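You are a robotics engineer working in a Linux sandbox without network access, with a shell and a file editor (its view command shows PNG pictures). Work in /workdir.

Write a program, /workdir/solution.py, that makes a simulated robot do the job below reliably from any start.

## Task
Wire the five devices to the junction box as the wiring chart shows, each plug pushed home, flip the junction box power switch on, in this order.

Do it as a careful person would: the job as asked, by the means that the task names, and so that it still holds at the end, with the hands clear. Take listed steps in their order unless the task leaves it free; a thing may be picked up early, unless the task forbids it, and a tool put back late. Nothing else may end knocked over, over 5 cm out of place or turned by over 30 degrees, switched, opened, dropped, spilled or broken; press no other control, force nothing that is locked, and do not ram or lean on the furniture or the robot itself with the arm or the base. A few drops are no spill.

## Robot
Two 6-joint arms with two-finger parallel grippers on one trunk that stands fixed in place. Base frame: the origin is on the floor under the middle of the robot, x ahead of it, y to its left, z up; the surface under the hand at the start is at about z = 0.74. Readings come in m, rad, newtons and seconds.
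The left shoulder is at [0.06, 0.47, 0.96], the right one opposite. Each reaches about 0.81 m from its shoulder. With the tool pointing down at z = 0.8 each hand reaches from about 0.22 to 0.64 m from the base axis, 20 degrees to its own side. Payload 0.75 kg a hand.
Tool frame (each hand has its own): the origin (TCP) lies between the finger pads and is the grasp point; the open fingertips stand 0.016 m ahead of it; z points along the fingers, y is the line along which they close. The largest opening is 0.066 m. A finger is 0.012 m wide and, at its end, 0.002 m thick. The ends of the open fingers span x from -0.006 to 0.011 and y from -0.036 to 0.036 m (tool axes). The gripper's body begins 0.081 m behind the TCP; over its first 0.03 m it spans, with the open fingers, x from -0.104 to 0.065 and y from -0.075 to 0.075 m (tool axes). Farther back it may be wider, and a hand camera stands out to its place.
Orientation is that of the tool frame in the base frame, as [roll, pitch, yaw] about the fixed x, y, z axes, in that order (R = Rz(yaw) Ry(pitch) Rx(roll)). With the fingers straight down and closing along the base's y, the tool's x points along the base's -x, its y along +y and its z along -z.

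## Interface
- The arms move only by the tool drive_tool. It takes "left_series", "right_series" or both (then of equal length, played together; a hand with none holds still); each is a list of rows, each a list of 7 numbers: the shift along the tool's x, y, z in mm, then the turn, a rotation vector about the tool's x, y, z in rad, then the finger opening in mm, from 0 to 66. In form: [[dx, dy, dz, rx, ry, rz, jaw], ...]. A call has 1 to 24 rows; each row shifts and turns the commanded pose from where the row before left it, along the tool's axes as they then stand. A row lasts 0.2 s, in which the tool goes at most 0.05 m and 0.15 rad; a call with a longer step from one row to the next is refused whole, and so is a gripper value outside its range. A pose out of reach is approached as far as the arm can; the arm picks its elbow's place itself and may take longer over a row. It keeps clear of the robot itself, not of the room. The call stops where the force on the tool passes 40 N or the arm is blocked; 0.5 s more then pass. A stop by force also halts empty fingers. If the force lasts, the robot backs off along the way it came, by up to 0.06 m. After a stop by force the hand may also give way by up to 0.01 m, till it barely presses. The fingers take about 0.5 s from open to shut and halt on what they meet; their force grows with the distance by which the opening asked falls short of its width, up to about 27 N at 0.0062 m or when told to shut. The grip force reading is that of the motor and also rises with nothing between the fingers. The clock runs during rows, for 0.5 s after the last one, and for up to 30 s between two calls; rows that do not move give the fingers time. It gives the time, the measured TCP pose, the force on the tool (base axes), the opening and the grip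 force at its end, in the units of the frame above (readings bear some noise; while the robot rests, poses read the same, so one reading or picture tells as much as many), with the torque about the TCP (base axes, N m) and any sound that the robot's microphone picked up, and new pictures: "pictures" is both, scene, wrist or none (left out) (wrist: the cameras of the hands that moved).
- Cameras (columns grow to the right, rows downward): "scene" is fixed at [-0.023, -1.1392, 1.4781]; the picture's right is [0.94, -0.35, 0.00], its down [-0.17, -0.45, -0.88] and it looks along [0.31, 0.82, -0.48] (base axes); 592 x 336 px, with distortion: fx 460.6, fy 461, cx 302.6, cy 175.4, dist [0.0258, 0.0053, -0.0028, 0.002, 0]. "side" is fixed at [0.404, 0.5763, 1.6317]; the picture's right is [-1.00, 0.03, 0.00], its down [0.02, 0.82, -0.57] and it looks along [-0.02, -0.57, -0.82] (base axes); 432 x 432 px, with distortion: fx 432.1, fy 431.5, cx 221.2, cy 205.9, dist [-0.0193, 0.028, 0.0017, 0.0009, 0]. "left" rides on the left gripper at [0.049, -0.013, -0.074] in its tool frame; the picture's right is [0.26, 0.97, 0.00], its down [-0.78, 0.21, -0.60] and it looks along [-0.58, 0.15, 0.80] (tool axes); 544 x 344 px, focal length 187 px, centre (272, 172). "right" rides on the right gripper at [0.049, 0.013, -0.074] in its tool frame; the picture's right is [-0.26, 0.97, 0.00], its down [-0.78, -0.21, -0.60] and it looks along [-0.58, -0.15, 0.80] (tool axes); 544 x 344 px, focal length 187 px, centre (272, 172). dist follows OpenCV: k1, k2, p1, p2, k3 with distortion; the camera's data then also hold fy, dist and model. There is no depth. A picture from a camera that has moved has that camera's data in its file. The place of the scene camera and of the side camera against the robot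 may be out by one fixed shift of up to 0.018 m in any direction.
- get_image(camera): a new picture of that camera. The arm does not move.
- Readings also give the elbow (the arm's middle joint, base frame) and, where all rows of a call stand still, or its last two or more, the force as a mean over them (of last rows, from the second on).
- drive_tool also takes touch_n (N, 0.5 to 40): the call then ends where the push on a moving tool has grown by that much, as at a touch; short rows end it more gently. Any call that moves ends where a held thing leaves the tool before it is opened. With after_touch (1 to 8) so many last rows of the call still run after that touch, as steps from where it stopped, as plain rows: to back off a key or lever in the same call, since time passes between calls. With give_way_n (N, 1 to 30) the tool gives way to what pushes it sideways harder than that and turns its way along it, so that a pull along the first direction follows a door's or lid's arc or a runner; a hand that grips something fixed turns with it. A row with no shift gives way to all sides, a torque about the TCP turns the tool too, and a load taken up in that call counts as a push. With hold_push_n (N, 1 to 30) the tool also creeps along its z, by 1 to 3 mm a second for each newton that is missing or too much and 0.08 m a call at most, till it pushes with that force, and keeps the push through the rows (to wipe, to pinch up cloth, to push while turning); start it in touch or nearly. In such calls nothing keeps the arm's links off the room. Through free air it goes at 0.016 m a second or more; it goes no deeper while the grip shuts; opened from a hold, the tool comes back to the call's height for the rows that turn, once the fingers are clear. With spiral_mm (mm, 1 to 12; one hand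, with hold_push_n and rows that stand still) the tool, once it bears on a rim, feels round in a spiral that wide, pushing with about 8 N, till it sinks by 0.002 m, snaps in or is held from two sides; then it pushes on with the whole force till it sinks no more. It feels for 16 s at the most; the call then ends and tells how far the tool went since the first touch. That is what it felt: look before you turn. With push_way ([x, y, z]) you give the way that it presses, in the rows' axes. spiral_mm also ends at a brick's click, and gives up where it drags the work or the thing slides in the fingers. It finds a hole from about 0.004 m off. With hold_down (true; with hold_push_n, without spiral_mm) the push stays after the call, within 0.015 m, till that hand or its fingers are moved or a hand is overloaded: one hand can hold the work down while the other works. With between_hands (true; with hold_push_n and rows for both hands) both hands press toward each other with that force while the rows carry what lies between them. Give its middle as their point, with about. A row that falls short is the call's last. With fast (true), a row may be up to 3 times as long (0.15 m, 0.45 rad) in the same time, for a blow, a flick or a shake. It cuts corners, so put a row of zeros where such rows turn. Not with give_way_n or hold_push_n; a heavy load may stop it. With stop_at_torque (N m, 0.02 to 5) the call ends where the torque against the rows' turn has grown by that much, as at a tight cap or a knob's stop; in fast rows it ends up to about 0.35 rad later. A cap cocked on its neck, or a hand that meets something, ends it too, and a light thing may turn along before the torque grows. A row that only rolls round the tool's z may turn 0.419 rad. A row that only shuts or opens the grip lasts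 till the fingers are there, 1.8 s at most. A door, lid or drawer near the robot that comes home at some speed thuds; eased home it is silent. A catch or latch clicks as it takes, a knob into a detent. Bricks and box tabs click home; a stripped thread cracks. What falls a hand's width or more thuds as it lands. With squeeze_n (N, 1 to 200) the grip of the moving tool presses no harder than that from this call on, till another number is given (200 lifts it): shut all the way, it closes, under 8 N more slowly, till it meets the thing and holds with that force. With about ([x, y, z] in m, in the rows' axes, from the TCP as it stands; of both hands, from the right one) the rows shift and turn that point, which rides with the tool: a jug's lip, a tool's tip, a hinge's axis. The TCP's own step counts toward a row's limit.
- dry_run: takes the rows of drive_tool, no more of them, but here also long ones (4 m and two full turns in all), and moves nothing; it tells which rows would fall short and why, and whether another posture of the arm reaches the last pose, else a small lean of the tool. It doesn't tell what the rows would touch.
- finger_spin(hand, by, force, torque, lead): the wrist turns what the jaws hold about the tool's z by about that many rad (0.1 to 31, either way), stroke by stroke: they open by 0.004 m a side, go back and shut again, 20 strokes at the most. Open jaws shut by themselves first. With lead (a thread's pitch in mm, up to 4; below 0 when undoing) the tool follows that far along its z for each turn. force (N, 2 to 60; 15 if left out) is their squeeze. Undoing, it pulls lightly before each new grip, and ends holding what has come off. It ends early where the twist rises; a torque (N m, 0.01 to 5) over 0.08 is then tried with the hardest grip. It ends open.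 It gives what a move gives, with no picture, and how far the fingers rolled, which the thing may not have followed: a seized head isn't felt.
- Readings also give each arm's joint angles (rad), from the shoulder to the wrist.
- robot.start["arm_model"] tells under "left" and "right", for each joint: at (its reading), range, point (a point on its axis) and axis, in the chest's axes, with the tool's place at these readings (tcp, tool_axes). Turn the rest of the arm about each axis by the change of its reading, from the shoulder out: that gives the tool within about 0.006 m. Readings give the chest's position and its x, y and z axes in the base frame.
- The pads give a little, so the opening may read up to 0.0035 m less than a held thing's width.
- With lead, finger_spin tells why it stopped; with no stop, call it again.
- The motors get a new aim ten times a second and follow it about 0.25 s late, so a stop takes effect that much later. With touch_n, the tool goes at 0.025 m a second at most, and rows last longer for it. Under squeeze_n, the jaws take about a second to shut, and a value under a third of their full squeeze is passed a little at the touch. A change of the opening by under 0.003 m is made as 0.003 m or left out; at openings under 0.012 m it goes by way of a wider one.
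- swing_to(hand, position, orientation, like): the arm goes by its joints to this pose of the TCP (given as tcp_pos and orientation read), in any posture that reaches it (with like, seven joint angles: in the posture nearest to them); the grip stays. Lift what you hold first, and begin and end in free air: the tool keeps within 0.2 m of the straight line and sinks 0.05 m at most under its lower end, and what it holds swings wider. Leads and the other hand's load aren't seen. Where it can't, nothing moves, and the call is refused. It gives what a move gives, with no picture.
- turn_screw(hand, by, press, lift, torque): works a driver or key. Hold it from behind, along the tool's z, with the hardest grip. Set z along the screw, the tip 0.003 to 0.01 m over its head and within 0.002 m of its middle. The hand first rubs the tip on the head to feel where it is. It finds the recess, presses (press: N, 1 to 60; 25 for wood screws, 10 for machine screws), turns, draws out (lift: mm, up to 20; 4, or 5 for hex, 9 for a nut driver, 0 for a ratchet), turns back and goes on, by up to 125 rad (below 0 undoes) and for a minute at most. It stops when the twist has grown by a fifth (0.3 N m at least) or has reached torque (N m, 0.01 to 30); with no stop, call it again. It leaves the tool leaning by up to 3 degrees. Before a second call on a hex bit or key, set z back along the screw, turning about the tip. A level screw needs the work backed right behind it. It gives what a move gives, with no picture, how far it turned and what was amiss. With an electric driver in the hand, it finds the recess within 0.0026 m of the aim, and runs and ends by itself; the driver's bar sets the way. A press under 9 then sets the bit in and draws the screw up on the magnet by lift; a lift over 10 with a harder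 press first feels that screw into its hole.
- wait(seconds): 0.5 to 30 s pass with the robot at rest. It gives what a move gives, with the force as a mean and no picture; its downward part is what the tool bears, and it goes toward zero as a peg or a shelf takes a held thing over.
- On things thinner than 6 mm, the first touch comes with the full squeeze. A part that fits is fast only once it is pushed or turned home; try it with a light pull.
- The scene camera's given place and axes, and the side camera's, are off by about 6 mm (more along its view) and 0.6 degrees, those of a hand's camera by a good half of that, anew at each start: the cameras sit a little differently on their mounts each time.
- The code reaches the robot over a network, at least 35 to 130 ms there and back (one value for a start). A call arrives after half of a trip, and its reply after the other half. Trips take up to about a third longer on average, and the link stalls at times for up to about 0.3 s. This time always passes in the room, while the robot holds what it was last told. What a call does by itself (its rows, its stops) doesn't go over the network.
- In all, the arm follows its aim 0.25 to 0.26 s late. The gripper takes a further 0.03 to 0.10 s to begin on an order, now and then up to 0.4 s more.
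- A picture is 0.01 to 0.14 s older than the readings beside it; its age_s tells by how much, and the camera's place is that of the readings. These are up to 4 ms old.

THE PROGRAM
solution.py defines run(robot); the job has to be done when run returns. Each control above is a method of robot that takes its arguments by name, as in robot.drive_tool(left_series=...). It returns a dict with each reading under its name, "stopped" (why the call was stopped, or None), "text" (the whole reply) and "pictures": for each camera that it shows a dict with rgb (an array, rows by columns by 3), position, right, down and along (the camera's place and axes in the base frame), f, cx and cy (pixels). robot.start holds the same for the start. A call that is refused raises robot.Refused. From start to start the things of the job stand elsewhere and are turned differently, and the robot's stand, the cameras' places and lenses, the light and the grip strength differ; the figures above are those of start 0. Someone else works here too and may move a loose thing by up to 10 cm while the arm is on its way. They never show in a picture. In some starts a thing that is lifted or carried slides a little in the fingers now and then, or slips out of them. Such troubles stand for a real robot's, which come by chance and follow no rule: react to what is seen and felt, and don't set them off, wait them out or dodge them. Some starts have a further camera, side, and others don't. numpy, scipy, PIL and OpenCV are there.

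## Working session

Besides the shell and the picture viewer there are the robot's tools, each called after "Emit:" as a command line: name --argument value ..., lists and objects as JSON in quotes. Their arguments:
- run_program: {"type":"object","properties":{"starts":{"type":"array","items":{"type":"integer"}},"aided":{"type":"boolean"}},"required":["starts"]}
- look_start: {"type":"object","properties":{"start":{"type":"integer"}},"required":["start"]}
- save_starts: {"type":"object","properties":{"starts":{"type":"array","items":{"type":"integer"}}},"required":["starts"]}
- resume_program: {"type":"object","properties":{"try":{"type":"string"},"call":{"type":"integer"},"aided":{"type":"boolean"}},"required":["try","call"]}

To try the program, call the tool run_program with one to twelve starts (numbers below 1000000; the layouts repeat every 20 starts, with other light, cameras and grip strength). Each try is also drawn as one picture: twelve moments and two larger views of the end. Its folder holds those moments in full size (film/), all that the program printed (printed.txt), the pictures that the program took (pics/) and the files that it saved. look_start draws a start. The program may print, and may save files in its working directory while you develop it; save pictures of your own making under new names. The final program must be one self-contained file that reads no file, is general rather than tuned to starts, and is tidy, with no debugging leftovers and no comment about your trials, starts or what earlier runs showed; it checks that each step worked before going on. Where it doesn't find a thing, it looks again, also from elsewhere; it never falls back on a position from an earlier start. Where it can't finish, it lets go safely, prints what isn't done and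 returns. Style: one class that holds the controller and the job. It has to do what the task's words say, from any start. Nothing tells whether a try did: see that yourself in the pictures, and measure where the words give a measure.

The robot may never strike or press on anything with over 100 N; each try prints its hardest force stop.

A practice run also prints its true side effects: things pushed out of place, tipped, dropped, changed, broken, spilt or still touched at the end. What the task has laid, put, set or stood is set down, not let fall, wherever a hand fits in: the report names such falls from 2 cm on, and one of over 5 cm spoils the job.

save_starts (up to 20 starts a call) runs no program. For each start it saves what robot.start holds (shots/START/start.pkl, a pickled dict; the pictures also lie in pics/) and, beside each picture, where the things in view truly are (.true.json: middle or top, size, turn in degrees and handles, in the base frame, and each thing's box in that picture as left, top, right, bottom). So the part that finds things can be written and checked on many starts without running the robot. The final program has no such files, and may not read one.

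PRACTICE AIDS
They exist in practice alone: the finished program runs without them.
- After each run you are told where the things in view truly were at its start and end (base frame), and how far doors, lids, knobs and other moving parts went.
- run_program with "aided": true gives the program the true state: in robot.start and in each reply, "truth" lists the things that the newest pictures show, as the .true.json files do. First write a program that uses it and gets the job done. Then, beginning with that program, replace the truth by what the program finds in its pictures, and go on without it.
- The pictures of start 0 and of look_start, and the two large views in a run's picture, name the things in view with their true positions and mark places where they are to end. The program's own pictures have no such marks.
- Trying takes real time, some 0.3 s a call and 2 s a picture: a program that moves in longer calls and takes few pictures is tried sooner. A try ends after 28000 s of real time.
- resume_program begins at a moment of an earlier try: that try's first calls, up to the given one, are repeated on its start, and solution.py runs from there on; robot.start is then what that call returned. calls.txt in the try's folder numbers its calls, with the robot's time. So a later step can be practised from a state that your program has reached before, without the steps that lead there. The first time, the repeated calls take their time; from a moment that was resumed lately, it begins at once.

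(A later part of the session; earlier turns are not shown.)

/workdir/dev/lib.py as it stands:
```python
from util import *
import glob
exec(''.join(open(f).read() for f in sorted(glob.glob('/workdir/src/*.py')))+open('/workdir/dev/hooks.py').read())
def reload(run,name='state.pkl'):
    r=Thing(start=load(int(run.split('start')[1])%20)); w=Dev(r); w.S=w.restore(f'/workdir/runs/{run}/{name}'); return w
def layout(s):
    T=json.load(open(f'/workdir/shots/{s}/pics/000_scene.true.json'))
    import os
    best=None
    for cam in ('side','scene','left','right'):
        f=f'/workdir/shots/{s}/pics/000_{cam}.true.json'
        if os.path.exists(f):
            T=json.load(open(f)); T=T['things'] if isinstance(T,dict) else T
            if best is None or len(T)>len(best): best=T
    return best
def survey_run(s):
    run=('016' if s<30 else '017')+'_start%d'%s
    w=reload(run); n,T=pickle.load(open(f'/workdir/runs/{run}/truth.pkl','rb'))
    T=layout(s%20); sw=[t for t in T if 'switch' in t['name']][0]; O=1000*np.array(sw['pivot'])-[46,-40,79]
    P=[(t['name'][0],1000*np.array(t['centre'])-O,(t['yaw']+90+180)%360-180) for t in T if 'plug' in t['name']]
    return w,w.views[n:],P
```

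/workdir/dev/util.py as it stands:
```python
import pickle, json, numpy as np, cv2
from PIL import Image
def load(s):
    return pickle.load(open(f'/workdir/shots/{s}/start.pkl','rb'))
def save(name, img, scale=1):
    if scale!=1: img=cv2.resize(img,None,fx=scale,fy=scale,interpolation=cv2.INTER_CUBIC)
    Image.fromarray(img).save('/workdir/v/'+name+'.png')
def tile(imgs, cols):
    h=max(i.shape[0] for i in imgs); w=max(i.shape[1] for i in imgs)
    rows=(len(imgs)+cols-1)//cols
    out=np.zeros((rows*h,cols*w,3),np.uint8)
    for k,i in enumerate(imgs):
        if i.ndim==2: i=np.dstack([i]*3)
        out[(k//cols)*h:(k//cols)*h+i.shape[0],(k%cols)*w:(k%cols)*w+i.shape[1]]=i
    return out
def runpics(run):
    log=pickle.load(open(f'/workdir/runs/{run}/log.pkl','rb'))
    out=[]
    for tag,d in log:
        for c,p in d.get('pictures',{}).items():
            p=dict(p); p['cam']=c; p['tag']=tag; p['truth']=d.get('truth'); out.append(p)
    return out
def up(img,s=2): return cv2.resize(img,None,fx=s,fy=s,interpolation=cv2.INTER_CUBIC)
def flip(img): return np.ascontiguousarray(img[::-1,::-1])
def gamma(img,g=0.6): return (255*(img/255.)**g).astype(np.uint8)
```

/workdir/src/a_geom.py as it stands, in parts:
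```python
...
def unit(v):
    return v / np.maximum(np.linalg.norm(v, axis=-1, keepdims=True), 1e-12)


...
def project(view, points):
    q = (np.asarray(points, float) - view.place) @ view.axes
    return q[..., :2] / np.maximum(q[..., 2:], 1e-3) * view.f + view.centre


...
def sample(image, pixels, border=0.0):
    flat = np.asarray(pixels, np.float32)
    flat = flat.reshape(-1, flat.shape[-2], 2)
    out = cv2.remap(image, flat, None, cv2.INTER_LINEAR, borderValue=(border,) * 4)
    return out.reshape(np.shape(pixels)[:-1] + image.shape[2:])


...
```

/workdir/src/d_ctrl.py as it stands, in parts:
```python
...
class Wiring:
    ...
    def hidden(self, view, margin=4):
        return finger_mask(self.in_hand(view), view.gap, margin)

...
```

View /workdir/v/m1.png

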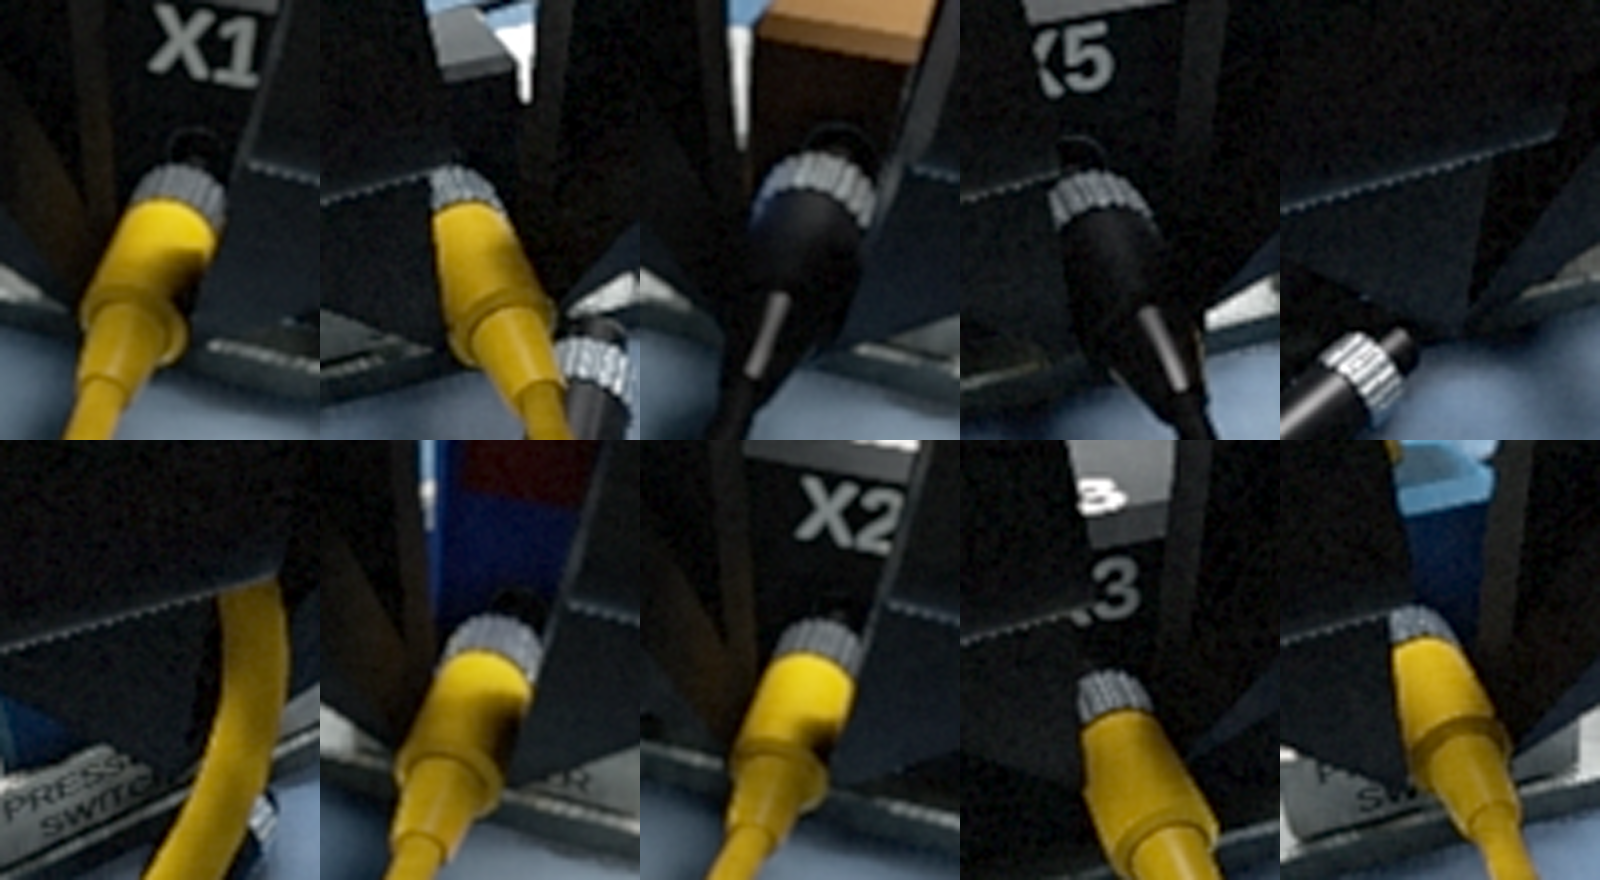

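```bash
cd /workdir; cat > src/c_plugs.py <<'E'


# ---------------------------------------------------------------- plugs

KINDS = ("yellow", "black")
RADII = {"yellow": (4.0, 7.0, 6.5), "black": (5.5, 8.2, 7.7)}  # of the tip, the metal ring and the body
BENCH_EDGE = -248.0


def on_bench(points):
    x, y = points[..., 0], points[..., 1]
    return (x > BENCH_EDGE + 3) & (x < 140) & (np.abs(y) < 580) & ((x < -8) | (y > 270) | (y < -329))


def direction(heading, rise=0.0):
    return np.stack(np.broadcast_arrays(np.cos(heading) * np.cos(rise), np.sin(heading) * np.cos(rise), np.sin(rise)), -1)


def colour_maps(view, hidden):
    """For each pixel: how yellow it is, how black against the bench about it, and whether it is seen at all."""
    rgb = view.rgb.astype(np.float32)
    value = rgb.max(2)
    yellow = np.clip((rgb[..., :2].min(2) - rgb[..., 2]) / (value + 15) / 0.55, 0, 1)
    size = 2 * int(16 * view.f / max(view.place[2], 80)) + 1
    ground = cv2.blur(cv2.morphologyEx(cv2.blur(value, (3, 3)), cv2.MORPH_CLOSE, np.ones((size, size))), (size, size))
    ground = np.maximum(ground, 0.6 * np.percentile(value[hidden < 0.5], 70))
    black = np.clip((0.85 - value / ground) / 0.55, 0, 1) * (1 - yellow)
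    return np.dstack([yellow, black, 1 - hidden])


def plug_pattern(kind):
    """Points on and about a plug: along its axis, across it, toward the camera; then what they should show."""
    tip, ring, body = RADII[kind]
    own, rows = np.eye(2)[KINDS.index(kind)], []
    for stations, radii, shows, weight, rim, rim_weight in (
            (np.linspace(-12.5, 4.7, 7), body, own, 3.0, own, 2.0),
            ((-22, -19, -16), (3.0, 3.5, 4.0), own, 0.7, own, 0.8),
            ((7.5, 10.5, 13.5), ring, (-1, -1), 2.0, None, 0),
            ((18.5, 20.5, 22.5), tip, (0, 1), 1.3, (0, 1), 0.6)):
        for s, r in np.broadcast(stations, radii):
            for u in np.linspace(1 - r, r - 1, 5):
                rows.append((s, u, np.sqrt(r * r - u * u), *shows, weight / 5 / len(stations)))
            for u in (-r - 3, -r - 1.2, r + 1.2, r + 3) if rim_weight else ():
                rows.append((s, u, 0, *-np.array(rim), rim_weight / 4 / len(stations)))
    rows += [(s, u, tip / 2, 0, -1, 0.1) for s in (28, 30) for u in (-3, 0, 3)]
    rows += [(s, 0, 1, *own, 0.15) for s in (-26, -29)]
    rows = np.array(rows, np.float32)
    return Thing(points=rows[:, :3], shows=rows[:, 3:5], base=rows[:, 3:5].sum(1) < 0, weight=rows[:, 5] / rows[:, 5].sum())


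PATTERNS = {kind: plug_pattern(kind) for kind in KINDS}


def plug_fit(view, kind, poses):
    """How well plugs at these poses (x, y, z, heading, rise) explain the view, and what share of them it shows."""
    pattern = PATTERNS[kind]
    along = direction(poses[:, 3], poses[:, 4])
    across = unit(np.cross(along, view.place - poses[:, :3]))
    points = poses[:, None, :3] + pattern.points @ np.stack([along, across, np.cross(across, along)], 1)
    seen = sample(view.maps, project(view, points))
    weight = seen[..., 2] * pattern.weight
    share = weight.sum(1)
    return (weight * ((seen[..., :2] * pattern.shows).sum(-1) + pattern.base)).sum(1) + 0.6 * (1 - share), share


def climb(score, start, spread, rounds=9, count=160):
    """The values near start with the best score, by drawing ever closer samples about the best ones."""
    random = np.random.default_rng(0)
    middle, cover = np.array(start, float), np.diag(np.square(spread))
    for _ in range(rounds):
        tried = np.vstack([middle, random.multivariate_normal(middle, cover, count)])
        best = tried[np.argsort(-score(tried))[:count // 8]]
        cover = 0.15 * cover + 0.85 * (best - middle).T @ (best - middle) / len(best)
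        middle = best.mean(0)
    return middle


def fit_plug(views, kind, pose, spread):
    """The plug near this pose that fits the views best; nearer views count more."""
    shares = np.array([plug_fit(view, kind, np.array([pose]))[1][0] for view in views])
    weights = np.array([np.linalg.norm(view.place - pose[:3]) ** -2 for view in views]) * shares ** 2 * (shares > 0.6)
    if not weights.any():
        return Thing(kind=kind, pose=np.array(pose), score=0.0)
    rest = RADII[kind][1]

    def fit(poses):
        return sum(w * plug_fit(view, kind, poses)[0] for view, w in zip(views, weights / weights.sum()) if w)

    def lying(poses):
        height = poses[:, 2] - rest
        return -0.012 * np.log1p((height / 2.5) ** 2 + (poses[:, 4] / 0.08) ** 2) - 0.02 * np.maximum(-height, 0)

    pose = climb(lambda poses: fit(poses) + lying(poses), pose, spread)
    return Thing(kind=kind, pose=pose, score=float(fit(pose[None])[0]))


def plug_guesses(view, kind):
    """Rough poses of what looks like a plug of this kind on the bench, the likeliest first."""
    cells = np.stack(np.meshgrid(np.arange(-250, 140, 3.0), np.arange(-580, 580, 3.0), [RADII[kind][1]]), -1)[:, :, 0]
    seen = sample(view.maps, project(view, cells))
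    thick = cv2.blur(seen[..., KINDS.index(kind)] * seen[..., 2], (3, 3))
    cells = cells[(thick > 0.62) & on_bench(cells) & (unit(view.place - cells)[..., 2] > 0.55)][:1300]
    if not len(cells):
        return []
    headings = np.radians(np.arange(0, 360, 15))
    poses = np.array([(*(cell + 3 * along), heading, 0) for cell in cells for heading, along in zip(headings, direction(headings))])
    scores, guesses = plug_fit(view, kind, poses)[0], []
    while scores.max() > 0.66:
        guesses.append((scores.max(), poses[scores.argmax()]))
        scores[np.linalg.norm(poses[:, :3] - guesses[-1][1][:3], axis=1) < 13] = 0
    return guesses


def find_plugs(views, kind, least=0.72):
    """The loose plugs of this kind that the views show."""
    guesses = sorted(((score, view, pose) for view in views for score, pose in plug_guesses(view, kind)), key=lambda g: -g[0])
    plugs = []
    for _, view, pose in guesses:
        ray = unit(view.place - pose[:3])
        if any(np.linalg.norm(np.cross(plug.pose[:3] - pose[:3], ray)) < 11 for plug in plugs):
            continue
        plug = max((fit_plug(views, kind, pose + np.r_[ray / ray[2] * height, 0, 0], (2, 2, spread, 0.1, spread / 25))
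                    for height, spread in ((0, 1.5), (22, 8))), key=lambda p: p.score - 0.001 * p.pose[2])
        if plug.score > least and all(np.linalg.norm(plug.pose[:3] - other.pose[:3]) > 11 for other in plugs):
            plugs.append(plug)
    return plugs
E
cat > dev/p1.py <<'E'
from lib import *
import sys
E=[]
for s in map(int,sys.argv[1:]):
    w,V,P=survey_run(s); t=time.time()
    for v in V: v.maps=colour_maps(v,w.hidden(v))
    F=[p for k in KINDS for p in find_plugs(V,k,0.6)]; line=[]; false=[]
    for p in F:
        k,c,h=min([q for q in P if q[0]==p.kind[0]],key=lambda q:np.linalg.norm(q[1]-p.pose[:3]))
        d=np.r_[p.pose[:3]-c,(np.degrees(p.pose[3])-h+180)%360-180]
        if np.linalg.norm(d[:2])<8 and abs(d[3])<20: E.append(np.r_[d,p.score,k=='b']); line.append(p.score)
        else: false.append((p.kind[0],round(p.score,2),p.pose[:3].round()))
    print(s,len(line),'min %.2f'%min(line),'%.1fs'%(time.time()-t),false)
E=np.array(E)
for b in (0,1):
    e=E[E[:,5]==b]; print(e.mean(0),e.std(0),np.abs(e).max(0))
E
cd dev; python3 p1.py $(seq 20 39)
```

```text
20 9 min 0.75 4.0s [('y', 0.67, array([-226.,  -20.,    7.])), ('y', 0.68, array([-83., -43.,   7.])), ('y', 0.66, array([ -94., -316.,    7.])), ('y', 0.68, array([-104.,   70.,    7.])), ('y', 0.67, array([ -87., -431.,    7.])), ('y', 0.66, array([-59., 301.,   7.])), ('y', 0.64, array([-129.,  397.,    7.])), ('y', 0.67, array([-109.,  410.,    7.])), ('y', 0.63, array([-214.,  -37.,    7.])), ('y', 0.64, array([-172., -439.,    7.])), ('y', 0.66, array([-223., -380.,    7.])), ('y', 0.67, array([-225.,   18.,    8.])), ('b', 0.64, array([-110.,  -96.,    8.])), ('b', 0.69, array([-46., -27.,  18.])), ('b', 0.66, array([-191.,  -67.,    8.])), ('b', 0.65, array([-100.,  136.,    9.])),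 ('b', 0.64, array([-74., -78.,  26.])), ('b', 0.68, array([-128.,   -3.,   19.])), ('b', 0.66, array([-80.,  13.,   8.])), ('b', 0.67, array([-128.,   26.,    9.])), ('b', 0.67, array([-169.,  -79.,    8.])), ('b', 0.67, array([-36., -24.,  22.])), ('b', 0.66, array([ -51., -423.,    8.])), ('b', 0.66, array([-136.,  147.,    8.])), ('b', 0.64, array([-207.,  -55.,    8.])), ('b', 0.63, array([-190.,   37.,    8.])), ('b', 0.66, array([ -75., -110.,    9.])), ('b', 0.64, array([-243.,   49.,    8.])), ('b', 0.65, array([-68.,  78.,   8.])), ('b', 0.65, array([ -9., 219.,   8.])), ('b', 0.63, array([-157.,  150.,    8.])), ('b', 0.69, array([-154.,    8.,    8.])), ('b', 0.64, array([-210.,   22.,    8.])), ('b', 0.63, array([-35.,   7.,  16.])), ('b', 0.65, array([-10., 232.,   8.])), ('b', 0.68, array([-167.,   30.,   11.])), ('b', 0.62, array([-113.,  149.,    9.])), ('b', 0.65, array([-111.,   21.,    8.]))]
21 10 min 0.82 3.7s [('y', 0.69, array([-138., -316.,    7.])), ('y', 0.67, array([-108.,  416.,    8.])), ('y', 0.67, array([-171., -199.,    7.])), ('y', 0.67, array([-97.,  65.,   7.])), ('y', 0.68, array([-45., 318.,   8.])), ('y', 0.69, array([-75., -50.,   7.])), ('y', 0.65, array([-214., -207.,    9.])), ('b', 0.61, array([-107., -303.,    8.])), ('b', 0.68, array([-163.,  123.,    8.])), ('b', 0.61, array([-129., -190.,    8.])), ('b', 0.65, array([-122.,  109.,    8.])), ('b', 0.68, array([ -83., -224.,    8.])), ('b', 0.68, array([-103., -110.,    8.])), ('b', 0.64, array([-117., -111.,    8.])), ('b', 0.65, array([-226.,  138.,    8.])), ('b', 0.65, array([-178.,  126.,    8.])), ('b', 0.68, array([-149., -111.,    8.])), ('b', 0.68, array([-133.,  235.,    8.])), ('b', 0.62, array([-206.,  132.,    8.])), ('b', 0.65, array([-192.,  128.,    8.])), ('b',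 0.62, array([-130.,  127.,    9.])), ('b', 0.62, array([-113., -242.,    8.])), ('b', 0.63, array([-141., -242.,    8.])), ('b', 0.64, array([-179., -236.,    8.])), ('b', 0.65, array([-156., -248.,    8.])), ('b', 0.61, array([-94., -94.,   8.])), ('b', 0.64, array([ -94., -232.,    8.])), ('b', 0.68, array([-229.,  161.,   25.]))]
22 10 min 0.76 4.2s [('y', 0.67, array([-128.,   48.,    7.])), ('y', 0.67, array([-103., -267.,    7.])), ('y', 0.68, array([-74., 184.,   7.])), ('y', 0.67, array([-66., 300.,   7.])), ('y', 0.68, array([-78., -55.,   7.])), ('y', 0.69, array([ -97., -382.,    7.])), ('y', 0.65, array([-213., -277.,    7.])), ('y', 0.65, array([-187.,  209.,    7.])), ('y', 0.64, array([-124., -378.,    7.])), ('y', 0.68, array([-237., -332.,    7.])), ('y', 0.64, array([-145., -383.,    7.])), ('y', 0.65, array([-223.,  -36.,    7.])), ('y', 0.63, array([-214.,  -76.,    7.])), ('b', 0.66, array([-108., -101.,    8.])), ('b', 0.66, array([ -77., -215.,    8.])), ('b', 0.66, array([-112., -228.,    8.])), ('b', 0.71, array([-153., -114.,    8.])), ('b', 0.66, array([-86., 102.,   8.])), ('b', 0.62, array([-223.,  146.,    8.])), ('b', 0.63, array([-180., -255.,    8.])), ('b', 0.65, array([-187., -120.,    8.])), ('b', 0.68, array([-174., -118.,    8.])), ('b', 0.62, array([-53., 104.,   8.])), ('b', 0.6, array([-145., -241.,    8.])), ('b', 0.69, array([ -63., -371.,    8.])), ('b', 0.64, array([-114.,   84.,    8.])), ('b', 0.61, array([-209.,  169.,    8.])), ('b', 0.62, array([-130., -234.,    8.])), ('b', 0.64, array([-98.,  97.,   8.])), ('b', 0.63, array([-208.,   81.,    8.])), ('b', 0.69, array([-137.,  210.,    8.])), ('b', 0.64, array([-203., -124.,    8.])), ('b', 0.63, array([-10., 156.,   8.])), ('b', 0.62, array([-10., 219.,   8.])), ('b', 0.63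, array([-128.,   76.,    8.])), ('b', 0.67, array([-85.,  32.,  40.])), ('b', 0.61, array([-195.,   71.,    8.]))]
23 10 min 0.77 4.0s [('y', 0.67, array([-113.,  -31.,    7.])), ('y', 0.67, array([-128.,  252.,    7.])), ('y', 0.68, array([-132., -391.,    7.])), ('y', 0.69, array([ -76., -288.,    7.])), ('y', 0.68, array([-71.,  77.,   7.])), ('y', 0.67, array([-158.,  360.,    8.])), ('y', 0.63, array([-195.,   -2.,    7.])), ('y', 0.64, array([-245.,  243.,    7.])), ('b', 0.69, array([-102., -222.,    8.])), ('b', 0.69, array([ -84., -107.,    8.])), ('b', 0.65, array([ -61., -230.,    8.])), ('b', 0.64, array([-116.,   28.,    9.])), ('b', 0.65, array([-127.,  127.,    9.])), ('b', 0.62, array([-122.,  368.,    8.])), ('b', 0.65, array([ -97., -107.,    8.])), ('b', 0.63, array([-249.,   43.,    8.])), ('b', 0.6, array([-164.,  138.,    8.])), ('b', 0.63, array([-114.,  -97.,    8.])), ('b', 0.64, array([-148.,   20.,    8.])), ('b', 0.62, array([-195., -116.,    8.])), ('b', 0.64, array([-169.,   21.,    8.])), ('b', 0.61, array([-117., -225.,    8.])), ('b', 0.64, array([-187.,   24.,    8.])), ('b', 0.64, array([-137., -220.,    8.])), ('b', 0.63, array([-244.,   28.,    8.])), ('b', 0.66, array([-137.,  134.,    9.])), ('b', 0.64, array([ -41., -113.,    8.])), ('b', 0.62, array([-174., -102.,    8.])), ('b', 0.61, array([-159., -100.,    8.])), ('b', 0.68, array([-89., 128.,   8.])), ('b', 0.63, array([-222.,   27.,    8.])), ('b', 0.63, array([ -54., -104.,    8.])), ('b', 0.62, array([-129.,  -99.,    8.])), ('b', 0.61, array([-76., -39.,   8.]))]
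24 10 min 0.80 3.7s [('y', 0.66, array([-242., -285.,    7.])), ('y', 0.68, array([-30., 406.,   9.])), ('y', 0.67, array([-141., -172.,    7.])), ('y', 0.69, array([-70., -55.,   7.])), ('y', 0.67, array([-124., -291.,    7.])), ('y', 0.69, array([-68.,  61.,   7.])), ('y', 0.63, array([-148., -294.,    7.])), ('y', 0.68, array([ 22., 295.,   8.])), ('y', 0.66, array([-244., -192.,    7.])), ('b', 0.61, array([-212.,   54.,    8.])), ('b', 0.63, array([-102., -167.,    8.])), ('b', 0.6, array([-231.,   69.,    8.])), ('b', 0.64, array([ -93., -281.,    8.])), ('b', 0.67, array([-145.,   35.,    8.])), ('b', 0.66, array([-104.,  147.,    8.])), ('b', 0.68, array([-116.,  143.,    8.])), ('b', 0.67, array([-73., 131.,   8.])), ('b', 0.65, array([-109.,   20.,    8.])), ('b', 0.65, array([ -77., -121.,    8.])), ('b', 0.66, array([-136.,  -23.,    8.])), ('b', 0.62, array([-226.,  -46.,    8.])), ('b', 0.64, array([-140.,  154.,    8.])), ('b', 0.66, array([-116., -132.,    8.])), ('b', 0.64, array([-139., -142.,    8.])), ('b', 0.65, array([-105.,   -8.,    8.])), ('b', 0.62, array([-230.,  154.,    8.]))]
25 9 min 0.74 4.6s [('y', 0.68, array([-242.,  -28.,    9.])), ('y', 0.68, array([-116.,  -62.,    7.])), ('y', 0.67, array([-118.,   55.,    7.])), ('y', 0.64, array([-227.,   45.,    7.])), ('y', 0.69, array([ -94., -302.,    7.])), ('y', 0.62, array([-207.,  -64.,    7.])), ('y', 0.67, array([-73., 412.,   7.])), ('y', 0.68, array([ -87., -418.,    7.])), ('y', 0.67, array([ -7., 312.,   7.])), ('y', 0.66, array([-242.,   26.,    7.])), ('y', 0.65, array([-235.,  -37.,    7.])), ('b', 0.81, array([-80.,  50.,  43.])), ('b', 0.63, array([-77., -86.,   8.])), ('b', 0.62, array([-115., -101.,    9.])), ('b', 0.66, array([-92., -10.,  31.])), ('b', 0.67, array([-77., -25.,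  33.])), ('b', 0.66, array([-120.,    2.,   25.])), ('b', 0.67, array([-169.,  -10.,    8.])), ('b', 0.63, array([-201.,  -26.,    8.])), ('b', 0.66, array([-110.,   21.,    8.])), ('b', 0.61, array([-243., -272.,    8.])), ('b', 0.71, array([-64.,  21.,   8.])), ('b', 0.71, array([-78.,  43.,   9.])), ('b', 0.63, array([-138., -132.,    8.])), ('b', 0.67, array([-86., 139.,   8.])), ('b', 0.62, array([-191.,   41.,    8.])), ('b', 0.62, array([-117.,   49.,   18.])), ('b', 0.62, array([-184.,  -18.,    8.])), ('b', 0.69, array([-77.,  64.,   8.])), ('b', 0.63, array([-212.,   75.,    8.])), ('b', 0.64, array([-237., -221.,    8.])), ('b', 0.69, array([-131.,   -3.,    8.])), ('b', 0.64, array([  3., -11.,   9.])), ('b', 0.63, array([-213.,  118.,    9.])), ('b', 0.61, array([-127., -120.,    8.]))]
26 10 min 0.81 5.8s [('y', 0.68, array([-102.,  -38.,    9.])), ('y', 0.66, array([-233.,   -9.,    7.])), ('y', 0.68, array([-188.,  440.,    7.])), ('y', 0.68, array([-228., -307.,    7.])), ('y', 0.68, array([-136.,  345.,    8.])), ('y', 0.68, array([-180.,  365.,    7.])), ('y', 0.68, array([-126., -313.,   10.])), ('y', 0.66, array([-124., -200.,    7.])), ('y', 0.65, array([-129.,  474.,    7.])), ('y', 0.67, array([-182.,  -50.,    7.])), ('y', 0.65, array([-240.,   13.,    7.])), ('y', 0.68, array([-43., 420.,   7.])), ('y', 0.64, array([-195.,   78.,    7.])), ('y', 0.64, array([-145.,  -36.,    8.])), ('y', 0.68, array([-107.,   78.,    7.])), ('y', 0.66, array([-229.,   54.,    7.])), ('y', 0.67, array([-248., -279.,    7.])), ('y', 0.63, array([-154., -316.,    7.])), ('y', 0.67, array([-187.,  376.,    7.])), ('y', 0.63, array([-249., -224.,    7.])), ('y', 0.67, array([-207.,  -37.,    7.])), ('y', 0.67, array([-214., -315.,    7.])), ('y', 0.66, array([-141.,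   76.,    7.])), ('y', 0.65, array([-146., -199.,    7.])), ('y', 0.65, array([-103.,  322.,    7.])), ('b', 0.61, array([ -83., -196.,    8.])), ('b', 0.65, array([-67., -29.,   8.])), ('b', 0.64, array([ -64., -109.,    9.])), ('b', 0.65, array([-121., -114.,    8.])), ('b', 0.67, array([-214., -101.,    8.])), ('b', 0.67, array([-103., -112.,    8.])), ('b', 0.66, array([-216.,  226.,    8.])), ('b', 0.71, array([-146.,    5.,    8.])), ('b', 0.66, array([-71.,   8.,   8.])), ('b', 0.69, array([-184.,    1.,    9.])), ('b', 0.63, array([-243.,  192.,    9.])), ('b', 0.67, array([-198., -110.,    8.])), ('b', 0.66, array([-226.,  -85.,    8.])), ('b', 0.66, array([-172.,   13.,    9.])), ('b', 0.68, array([-214.,  138.,    8.])), ('b', 0.65, array([-136., -117.,    9.])), ('b', 0.67, array([-178., -118.,    8.])), ('b', 0.72, array([-112.,   11.,   18.])), ('b', 0.64, array([ -9., 395.,   8.])), ('b', 0.66, array([-229.,  156.,    8.])), ('b', 0.65, array([-197.,  128.,    8.])), ('b', 0.69, array([-107.,  231.,    8.])), ('b', 0.62, array([-173.,  149.,   30.])), ('b', 0.66, array([-185.,  124.,    8.])), ('b', 0.68, array([-113.,  124.,    9.])), ('b', 0.64, array([-231.,  -72.,    8.])), ('b', 0.68, array([-71.,  86.,   8.])), ('b', 0.67, array([-159., -119.,    9.])), ('b', 0.67, array([-161.,  124.,    9.])), ('b', 0.65, array([-202.,   -7.,    8.])), ('b', 0.66, array([-201.,  236.,    9.])), ('b', 0.64, array([-166.,   23.,   27.])), ('b', 0.68, array([-131.,  120.,    9.])), ('b', 0.61, array([ -77., -124.,    8.])), ('b', 0.67, array([-74., 300.,   8.])), ('b', 0.69, array([-77., 120.,   8.]))]
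27 9 min 0.76 4.5s [('y', 0.63, array([-131.,   56.,    7.])), ('y', 0.67, array([-107.,   44.,    7.])), ('y', 0.69, array([ 25., 327.,   7.])), ('y', 0.68, array([ -56., -386.,    7.])), ('y', 0.61, array([-166.,  -60.,    7.])), ('y', 0.68, array([-23., 427.,   7.])), ('y', 0.64, array([-223.,   49.,    7.])), ('y', 0.67, array([-98., -60.,   7.])), ('y', 0.63, array([-180., -381.,    7.])), ('y', 0.63, array([-233.,   -0.,    7.])), ('y', 0.63, array([-176.,   71.,    7.])), ('y', 0.66, array([-209.,   65.,    7.])), ('y', 0.64, array([-115.,  316.,    7.])), ('y', 0.6, array([  5., 310.,   7.])), ('b', 0.82, array([-136.,  102.,   14.])), ('b', 0.63, array([-60., -56.,   8.])), ('b', 0.63, array([-168.,  224.,    8.])), ('b', 0.65, array([-181.,  -83.,    8.])), ('b', 0.66, array([-141.,  222.,   13.])), ('b', 0.65, array([-90.,   8.,   8.])), ('b', 0.67, array([-161.,  107.,    8.])), ('b', 0.63, array([-242.,   20.,    8.])), ('b', 0.64, array([-147., -114.,    8.])), ('b', 0.66, array([-104.,   48.,   37.])), ('b', 0.64, array([-56.,   2.,   9.])), ('b', 0.64, array([-115.,  114.,    8.])), ('b', 0.69, array([-74.,  43.,   9.])), ('b', 0.6, array([-148.,  132.,    9.])), ('b', 0.63, array([-99., 209.,   9.])), ('b', 0.63, array([-193.,  107.,    8.])), ('b', 0.67, array([-160.,   82.,   31.])), ('b', 0.62, array([-172.,   55.,    8.])), ('b', 0.63, array([-183.,  228.,    8.])), ('b', 0.63, array([-121.,   26.,    9.])), ('b', 0.68, array([-238.,  197.,   31.])), ('b', 0.61, array([-118.,  196.,    8.])), ('b', 0.6, array([-130.,  127.,    9.])), ('b', 0.64, array([-178.,  109.,    8.])), ('b', 0.66, array([-139.,  209.,    8.]))]
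28 10 min 0.72 4.9s [('y', 0.7, array([-73.,  31.,   7.])), ('y', 0.65, array([-80., -80.,   7.])), ('y', 0.68, array([-58., 410.,   7.])), ('y', 0.66, array([-181., -279.,    7.])), ('y', 0.66, array([-215.,  -28.,    7.])), ('y', 0.66, array([-191., -163.,    7.])), ('y', 0.67, array([-109.,  306.,    7.])), ('y', 0.62, array([-171.,  -86.,    7.])), ('y', 0.66, array([-209.,  409.,    7.])), ('b', 0.62, array([ -64., -130.,    8.])), ('b', 0.6, array([-150., -153.,    8.])), ('b', 0.66, array([-104., -136.,    8.])), ('b', 0.62, array([-239.,  109.,   11.])), ('b', 0.61, array([-136., -149.,    8.])), ('b', 0.65, array([-118.,  -18.,    8.])), ('b', 0.71, array([-128.,  208.,    8.])), ('b', 0.7, array([-84.,  93.,   8.])), ('b', 0.69, array([-146.,   96.,   41.])), ('b', 0.66, array([-79., -14.,   8.])), ('b', 0.62, array([-29., 390.,   8.])), ('b', 0.61, array([-125., -142.,    8.])), ('b', 0.64, array([-163.,  192.,    8.])), ('b', 0.76, array([-84.,  19.,  64.])), ('b', 0.62, array([-141.,   65.,   11.])), ('b', 0.65, array([-138.,  -18.,   11.])), ('b', 0.61, array([-244.,   73.,    9.])), ('b', 0.64, array([-185.,  188.,    8.])), ('b', 0.69, array([-54., 111.,   8.])), ('b', 0.6, array([-153.,  216.,    8.])), ('b', 0.6, array([ -90., -117.,    8.])), ('b', 0.66, array([-92., 215.,   8.])), ('b', 0.67, array([-157.,  -18.,   10.])), ('b', 0.62, array([-224.,  152.,    8.]))]
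29 10 min 0.77 3.5s [('y', 0.67, array([ -68., -182.,    7.])), ('y', 0.68, array([ -82., -297.,    7.])), ('y', 0.68, array([-102.,   49.,    7.])), ('y', 0.67, array([-98., -66.,   7.])), ('y', 0.67, array([-48., 370.,   7.])), ('y', 0.67, array([-215.,   28.,    7.])), ('y', 0.64, array([-227.,  -19.,    8.])), ('y', 0.67, array([-95., 270.,   7.])), ('y', 0.63, array([-115.,   42.,    7.])), ('b', 0.64, array([-107., -222.,    8.])), ('b', 0.63, array([-243.,   95.,    8.])), ('b', 0.67, array([-133.,  -92.,   10.])), ('b', 0.65, array([-144., -218.,    8.])), ('b', 0.65, array([-46.,  91.,   8.])), ('b', 0.66, array([-130.,    4.,    8.])), ('b', 0.63, array([-142.,   11.,    8.])), ('b', 0.7, array([-145.,  -94.,    8.])), ('b', 0.65, array([-100.,  -96.,    8.])), ('b', 0.65, array([-176., -219.,    8.])), ('b', 0.62, array([-188.,  -88.,    8.])), ('b', 0.68, array([-88., 109.,   8.])), ('b', 0.61, array([-122., -232.,    9.])), ('b', 0.61, array([-178.,   22.,    8.])), ('b', 0.65, array([-108.,  118.,    8.])), ('b', 0.63, array([-196., -219.,    8.])), ('b', 0.6, array([-14., 351.,   8.])), ('b', 0.68, array([-85., -17.,   9.])), ('b', 0.66, array([-160.,   15.,    8.])), ('b', 0.65, array([-167.,  -94.,    8.])), ('b', 0.64, array([-228., -222.,    8.]))]
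< truncated lines 11-12 >
..., ('b', 0.63, array([-123.,  382.,    8.])), ('b', 0.69, array([-111.,    1.,    8.])), ('b', 0.67, array([-74.,   7.,   8.])), ('b', 0.7, array([-154.,   81.,    8.])), ('b', 0.69, array([-197.,   98.,    8.])), ('b', 0.64, array([-226.,  -95.,    8.])), ('b', 0.66, array([-228.,  107.,    8.])), ('b', 0.62, array([-190.,  230.,    8.])), ('b', 0.66, array([-204.,  -12.,    8.])), ('b', 0.64, array([-208., -113.,    8.])), ('b', 0.66, array([-187.,   -8.,    8.])), ('b', 0.65, array([-113.,  196.,    8.])), ('b', 0.7, array([-78.,  46.,   9.])), ('b', 0.61, array([-245.,  -60.,    8.])), ('b', 0.65, array([-128., -120.,    8.])), ('b', 0.64, array([-243.,  233.,    8.])), ('b', 0.6, array([-132.,  186.,    8.])), ('b', 0.65, array([-226.,  234.,    8.]))]
32 10 min 0.76 4.3s [('y', 0.68, array([-226.,  -19.,   10.])), ('y', 0.7, array([-126.,  135.,    7.])), ('y', 0.67, array([-236.,    3.,    7.])), ('y', 0.68, array([-130.,  255.,    7.])), ('y', 0.69, array([-107.,  -57.,    7.])), ('y', 0.66, array([-181.,  -61.,    7.])), ('y', 0.67, array([-226., -380.,    7.])), ('y', 0.66, array([-216.,  -36.,    7.])), ('y', 0.66, array([-196.,  -55.,    7.])), ('y', 0.67, array([-102.,   58.,    7.])), ('y', 0.68, array([-240., -297.,    7.])), ('y', 0.67, array([-141., -410.,    7.])), ('y', 0.65, array([-228.,  140.,    7.])), ('y', 0.69, array([-229.,   39.,    7.])), ('y', 0.68, array([ -97., -301.,    8.])), ('y', 0.67, array([-247., -329.,    9.])), ('y', 0.67, array([-156.,  249.,    7.])), ('y', 0.68, array([-216.,  133.,    8.])), ('y', 0.65, array([-143.,  -51.,    7.])), ('y', 0.65, array([-186.,  258.,    7.])), ('b', 0.67, array([-133.,   98.,    8.])), ('b', 0.76, array([-68., -36.,  21.])), ('b', 0.65, array([-111.,   92.,    8.])),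 ('b', 0.66, array([-49., -90.,   8.])), ('b', 0.71, array([-97.,  17.,   9.])), ('b', 0.65, array([-103.,  219.,    8.])), ('b', 0.73, array([-62.,  66.,   8.])), ('b', 0.69, array([ -91., -109.,    9.])), ('b', 0.7, array([-137.,   -8.,    8.])), ('b', 0.71, array([-91., 115.,  23.])), ('b', 0.69, array([-152.,   97.,    8.])), ('b', 0.63, array([-243.,  109.,    8.])), ('b', 0.68, array([-146.,  213.,    8.])), ('b', 0.61, array([-216., -127.,    8.])), ('b', 0.64, array([-227.,  100.,    8.])), ('b', 0.65, array([-87., 142.,   9.])), ('b', 0.68, array([-170.,   90.,   11.])), ('b', 0.67, array([-200.,  215.,    8.])), ('b', 0.67, array([-161.,  215.,    8.])), ('b', 0.67, array([-157.,  -18.,    8.])), ('b', 0.65, array([-111., -116.,    9.])), ('b', 0.64, array([-182.,  215.,    8.])), ('b', 0.63, array([-206.,   95.,    8.])), ('b', 0.64, array([-181.,   95.,    8.])), ('b', 0.67, array([-221.,  210.,    8.])), ('b', 0.65, array([-181.,  -27.,    8.])), ('b', 0.64, array([-77., -54.,  32.])), ('b', 0.65, array([-11., 234.,   9.])), ('b', 0.63, array([-187., -143.,    8.])), ('b', 0.61, array([ -11., -209.,    8.]))]
33 10 min 0.75 3.3s [('y', 0.69, array([-100.,   47.,    7.])), ('y', 0.66, array([-94., 281.,   7.])), ('y', 0.65, array([-62., 389.,   7.])), ('y', 0.65, array([-76., -70.,   7.])), ('y', 0.67, array([ -76., -242.,    7.])), ('y', 0.66, array([ -75., -353.,    7.])), ('y', 0.61, array([-202.,  330.,    7.])), ('b', 0.8, array([-134.,   79.,   21.])), ('b', 0.66, array([-103.,  -99.,    8.])), ('b', 0.62, array([-116.,   89.,    8.])), ('b', 0.62, array([-224.,  -87.,    8.])), ('b', 0.63, array([ -61., -106.,    8.])), ('b', 0.61, array([-133.,  104.,    9.])), ('b', 0.69, array([-133.,  213.,    9.])), ('b', 0.6, array([-109.,  193.,    8.])), ('b',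 0.63, array([-34., -50.,   8.])), ('b', 0.64, array([-91., 207.,   8.])), ('b', 0.67, array([-172.,   96.,    8.])), ('b', 0.62, array([-210.,  -79.,    8.])), ('b', 0.67, array([-151.,   94.,    8.])), ('b', 0.68, array([-143., -214.,    8.])), ('b', 0.65, array([-26., 373.,   8.])), ('b', 0.63, array([-233., -138.,   12.])), ('b', 0.63, array([-169.,  -75.,    8.])), ('b', 0.62, array([-106.,  220.,    8.])), ('b', 0.61, array([-60., 266.,   8.])), ('b', 0.6, array([-235.,  -99.,    8.])), ('b', 0.6, array([-256.,  198.,    9.]))]
34 10 min 0.80 4.3s [('y', 0.67, array([-162.,  271.,    7.])), ('y', 0.67, array([-244.,  289.,    7.])), ('y', 0.67, array([-124., -204.,    7.])), ('y', 0.64, array([-194.,  263.,    7.])), ('y', 0.68, array([-77.,  60.,   7.])), ('y', 0.67, array([-133.,  386.,    7.])), ('y', 0.68, array([-236.,  272.,    7.])), ('y', 0.67, array([-146.,  265.,    7.])), ('y', 0.66, array([-223.,  265.,    7.])), ('y', 0.66, array([-79., -58.,   7.])), ('y', 0.67, array([ -76., -311.,    7.])), ('y', 0.65, array([-199.,   24.,   27.])), ('y', 0.66, array([-162.,  -60.,    7.])), ('y', 0.68, array([-240.,  384.,    7.])), ('b', 0.64, array([-120.,  112.,    9.])), ('b', 0.65, array([-109.,  -14.,    9.])), ('b', 0.66, array([-127., -148.,    8.])), ('b', 0.64, array([-107., -127.,    8.])), ('b', 0.62, array([-168.,  142.,    8.])), ('b', 0.66, array([-147.,  136.,    9.])), ('b', 0.7, array([-136.,  -21.,    8.])), ('b', 0.7, array([-135., -127.,   19.])), ('b', 0.66, array([-244.,  -62.,   19.])), ('b', 0.69, array([-100., -148.,   46.])), ('b', 0.64, array([-232.,  165.,   23.])), ('b', 0.66, array([-237.,  -86.,   21.])), ('b', 0.61, array([-51., 209.,   8.])), ('b', 0.6, array([-224., -111.,   16.])), ('b', 0.65, array([-166.,  -19.,    8.])), ('b',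 0.62, array([-103., -156.,    8.])), ('b', 0.66, array([-229.,  111.,   22.])), ('b', 0.66, array([-149., -136.,    8.])), ('b', 0.61, array([-218.,  -25.,    8.])), ('b', 0.67, array([-110.,  252.,    8.])), ('b', 0.67, array([-83., 231.,   8.])), ('b', 0.63, array([ -88., -143.,    8.])), ('b', 0.68, array([-91., -37.,  22.])), ('b', 0.66, array([-165., -136.,    8.])), ('b', 0.63, array([-182.,  -19.,    8.])), ('b', 0.66, array([-232.,  256.,   24.])), ('b', 0.63, array([-183., -135.,    9.])), ('b', 0.63, array([-228.,  -31.,    8.]))]
35 10 min 0.77 4.9s [('y', 0.66, array([-152., -279.,    7.])), ('y', 0.67, array([-212.,  -24.,    8.])), ('y', 0.69, array([-193.,   29.,   14.])), ('y', 0.68, array([-206.,   14.,    9.])), ('y', 0.64, array([-23., 425.,   7.])), ('y', 0.67, array([-80., -68.,   7.])), ('y', 0.68, array([ 43., 303.,   7.])), ('y', 0.69, array([-243., -395.,    7.])), ('y', 0.65, array([-91., 353.,   7.])), ('y', 0.67, array([ 39., 424.,   7.])), ('y', 0.68, array([-159., -399.,    7.])), ('y', 0.66, array([-213.,  -11.,    7.])), ('y', 0.64, array([-125.,  -70.,    7.])), ('y', 0.68, array([-76.,  49.,   7.])), ('y', 0.66, array([-169.,   51.,    7.])), ('y', 0.67, array([-245., -270.,    7.])), ('y', 0.66, array([-183.,   43.,    7.])), ('y', 0.63, array([-69., 407.,   7.])), ('y', 0.63, array([-156.,   49.,    7.])), ('y', 0.65, array([-114.,   56.,    7.])), ('b', 0.72, array([-110.,   -1.,    9.])), ('b', 0.63, array([ -91., -137.,    8.])), ('b', 0.72, array([-139.,   -2.,    9.])), ('b', 0.65, array([-135., -150.,    8.])), ('b', 0.71, array([-147.,  -19.,   10.])), ('b', 0.67, array([-33.,  18.,   8.])), ('b', 0.61, array([-135., -138.,   10.])), ('b', 0.64, array([-124., -398.,    8.])), ('b', 0.63, array([-32., -58.,   8.])), ('b', 0.62,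 array([-221.,  -39.,    8.])), ('b', 0.68, array([-43., 134.,   8.])), ('b', 0.68, array([-108.,   -0.,   22.])), ('b', 0.69, array([-97., 128.,   8.])), ('b', 0.64, array([-161., -148.,    8.])), ('b', 0.69, array([-79., 124.,   9.])), ('b', 0.62, array([-193.,   66.,   21.])), ('b', 0.61, array([-176.,   82.,   28.])), ('b', 0.63, array([-244.,  -59.,    8.])), ('b', 0.66, array([-115.,   11.,    8.])), ('b', 0.72, array([-79.,  17.,  10.])), ('b', 0.64, array([-160.,   17.,    9.])), ('b', 0.72, array([-44.,  59.,   9.])), ('b', 0.63, array([-116., -112.,   10.])), ('b', 0.7, array([-103.,   12.,    9.])), ('b', 0.61, array([ -93., -117.,    9.])), ('b', 0.7, array([-157.,  -14.,   25.])), ('b', 0.64, array([-161.,  126.,    8.])), ('b', 0.64, array([-206.,   82.,    8.]))]
36 10 min 0.81 4.9s [('y', 0.68, array([ -33., -415.,    7.])), ('y', 0.68, array([-76., 270.,   8.])), ('y', 0.66, array([-151.,  -46.,    7.])), ('y', 0.64, array([  42., -306.,    8.])), ('y', 0.69, array([ -73., -306.,    7.])), ('y', 0.68, array([-95.,  55.,   8.])), ('y', 0.68, array([-132.,  373.,    7.])), ('y', 0.64, array([-172.,  -42.,    7.])), ('y', 0.65, array([-239.,   67.,    7.])), ('y', 0.64, array([-246.,   19.,    7.])), ('y', 0.64, array([-178., -407.,    8.])), ('y', 0.62, array([-154.,  365.,    7.])), ('b', 0.68, array([-153., -226.,    8.])), ('b', 0.7, array([-112., -116.,    9.])), ('b', 0.63, array([-90.,  91.,   9.])), ('b', 0.64, array([-158.,  -98.,    8.])), ('b', 0.68, array([-116.,  106.,    8.])), ('b', 0.66, array([-221.,  210.,    8.])), ('b', 0.63, array([ -80., -120.,    8.])), ('b', 0.65, array([-168., -224.,    8.])), ('b', 0.67, array([-60., 214.,   8.])), ('b', 0.62, array([  -2., -395.,    8.])), ('b', 0.61, array([-227.,  -98.,    8.])), ('b', 0.68, array([-128.,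  108.,    8.])), ('b', 0.69, array([-159.,  232.,    9.])), ('b', 0.63, array([-183.,  114.,    8.])), ('b', 0.66, array([-94., 223.,   8.])), ('b', 0.61, array([-205.,  -92.,    8.])), ('b', 0.63, array([-231.,  186.,    8.])), ('b', 0.67, array([ -46., -286.,    8.])), ('b', 0.66, array([-213.,  134.,    8.])), ('b', 0.63, array([-185.,  -93.,    8.])), ('b', 0.63, array([-191., -223.,    8.])), ('b', 0.65, array([-74.,  99.,   9.])), ('b', 0.64, array([-75., 206.,   9.])), ('b', 0.73, array([-23.,  65.,  15.])), ('b', 0.65, array([-211.,  220.,    8.])), ('b', 0.66, array([-225.,  151.,    8.])), ('b', 0.61, array([-13., 151.,   8.]))]
37 8 min 0.79 3.5s [('y', 0.69, array([-209., -149.,   13.])), ('y', 0.67, array([-134.,  281.,    7.])), ('y', 0.69, array([-112., -367.,    7.])), ('y', 0.69, array([-90., -70.,   7.])), ('y', 0.68, array([ -74., -190.,    7.])), ('y', 0.66, array([-244., -301.,    7.])), ('y', 0.66, array([-244., -394.,    7.])), ('y', 0.68, array([-84., 386.,   7.])), ('y', 0.67, array([-164., -264.,    7.])), ('y', 0.63, array([-171.,  302.,    7.])), ('y', 0.64, array([-151., -381.,    7.])), ('b', 0.63, array([-110.,  121.,    8.])), ('b', 0.73, array([-84., 242.,  44.])), ('b', 0.64, array([-95., 103.,   8.])), ('b', 0.65, array([-136.,  125.,    8.])), ('b', 0.71, array([-94., 250.,  25.])), ('b', 0.67, array([-178., -131.,    8.])), ('b', 0.64, array([-97., 272.,   8.])), ('b', 0.64, array([-142.,  257.,    8.])), ('b', 0.64, array([-206.,   -5.,    8.])), ('b', 0.66, array([-158., -130.,    8.])), ('b', 0.71, array([-143.,  -21.,   11.])), ('b', 0.68, array([-89., 233.,   8.])), ('b', 0.66, array([-126.,  251.,    8.])), ('b', 0.64, array([-149.,  125.,    8.])), ('b', 0.68, array([-234., -108.,   19.])), ('b', 0.61, array([-223., -127.,    8.])),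 ('b', 0.67, array([ -84., -346.,    8.])), ('b', 0.64, array([-113.,  100.,    8.])), ('b', 0.67, array([-144., -129.,    8.])), ('b', 0.7, array([-103.,  -22.,    9.])), ('b', 0.61, array([-246., -123.,    8.])), ('b', 0.68, array([-168.,  -17.,    8.])), ('b', 0.63, array([-224.,  164.,    8.])), ('b', 0.66, array([-166.,  128.,    8.])), ('b', 0.63, array([-204.,  144.,    8.])), ('b', 0.66, array([-107.,  238.,    8.]))]
38 10 min 0.79 3.9s [('y', 0.68, array([-123.,   82.,    7.])), ('y', 0.67, array([-128.,  290.,    7.])), ('y', 0.68, array([-111.,  -36.,    7.])), ('y', 0.69, array([-231.,  173.,    7.])), ('y', 0.68, array([ -54., -402.,    7.])), ('y', 0.67, array([-107.,  178.,    7.])), ('y', 0.68, array([ -76., -293.,    7.])), ('y', 0.66, array([-201.,   76.,    7.])), ('y', 0.66, array([-243.,  228.,    7.])), ('y', 0.66, array([-200.,  151.,    7.])), ('y', 0.72, array([-230.,   31.,   23.])), ('y', 0.65, array([-125.,  -37.,    8.])), ('b', 0.67, array([-54., 111.,   8.])), ('b', 0.66, array([-130.,  -99.,    8.])), ('b', 0.62, array([-110.,   -9.,    8.])), ('b', 0.64, array([-165.,   30.,    8.])), ('b', 0.7, array([-148.,   14.,   16.])), ('b', 0.65, array([-179.,   38.,    8.])), ('b', 0.63, array([-198.,   47.,    8.])), ('b', 0.69, array([-118.,  -97.,    9.])), ('b', 0.67, array([-228.,   95.,    8.])), ('b', 0.63, array([ -96., -209.,    8.])), ('b', 0.63, array([-92., 286.,   8.])), ('b', 0.68, array([-85., 130.,   8.])), ('b', 0.63, array([-14.,  31.,   8.])), ('b', 0.63, array([-156.,  -98.,    8.])), ('b', 0.64, array([-74., -96.,   8.])), ('b', 0.64, array([-88.,  78.,   8.])), ('b', 0.65, array([-208.,   58.,    8.])), ('b', 0.62, array([-174.,  173.,    8.])), ('b', 0.62, array([-191.,  168.,    8.])), ('b', 0.68, array([-112.,  146.,    8.])),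 ('b', 0.62, array([ -20., -392.,    8.])), ('b', 0.69, array([-231.,  107.,    9.])), ('b', 0.7, array([-68.,  94.,  31.])), ('b', 0.63, array([ -9., 221.,   8.])), ('b', 0.63, array([-10., 166.,   9.]))]
39 10 min 0.73 3.2s [('y', 0.69, array([-72.,  58.,   7.])), ('y', 0.69, array([ -95., -285.,    7.])), ('y', 0.68, array([ -38., -386.,    7.])), ('y', 0.68, array([-110.,  391.,    7.])), ('y', 0.66, array([-210.,    6.,   10.])), ('y', 0.68, array([-77., -58.,   7.])), ('y', 0.66, array([-237.,  302.,    7.])), ('y', 0.67, array([-99., 275.,   7.])), ('y', 0.64, array([-211.,  -16.,    7.])), ('y', 0.64, array([-109.,   66.,    8.])), ('b', 0.61, array([-241.,   30.,   12.])), ('b', 0.64, array([-136.,  -79.,    8.])), ('b', 0.64, array([-76., 387.,   8.])), ('b', 0.67, array([-150.,  127.,    8.])), ('b', 0.61, array([ -60., -258.,    8.])), ('b', 0.64, array([-187.,   33.,    9.])), ('b', 0.63, array([-102., -118.,    8.])), ('b', 0.68, array([-131.,  117.,    8.])), ('b', 0.61, array([-133.,  -17.,    8.])), ('b', 0.62, array([-225.,   17.,    8.])), ('b', 0.64, array([-234.,  135.,   12.])), ('b', 0.65, array([-65., 272.,   8.])), ('b', 0.66, array([-172.,  136.,    8.])), ('b', 0.64, array([-175.,    4.,    8.])), ('b', 0.7, array([-49., -21.,   9.])), ('b', 0.62, array([-198.,   -6.,    8.])), ('b', 0.63, array([-240.,   15.,    8.])), ('b', 0.71, array([-146.,   11.,   30.])), ('b', 0.64, array([-107.,  -92.,    8.])), ('b', 0.7, array([-16., -55.,   9.])), ('b', 0.69, array([-71.,   9.,   9.])), ('b', 0.65, array([-237.,   70.,    9.])), ('b', 0.62, array([-223.,  141.,    8.])), ('b', 0.65, array([-207.,  140.,    8.])), ('b', 0.67, array([-92., 118.,   8.]))]
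[-0.49  0.36  0.21 -0.14  0.86  0.  ] [0.91 0.97 0.37 0.81 0.02 0.  ] [3.25 3.62 1.94 3.04 0.9  0.  ]
[-0.6   0.38  0.35  0.08  0.81  1.  ] [0.8  0.99 0.59 0.84 0.04 0.  ] [3.65 3.61 2.88 4.09 0.9  1.  ]
```

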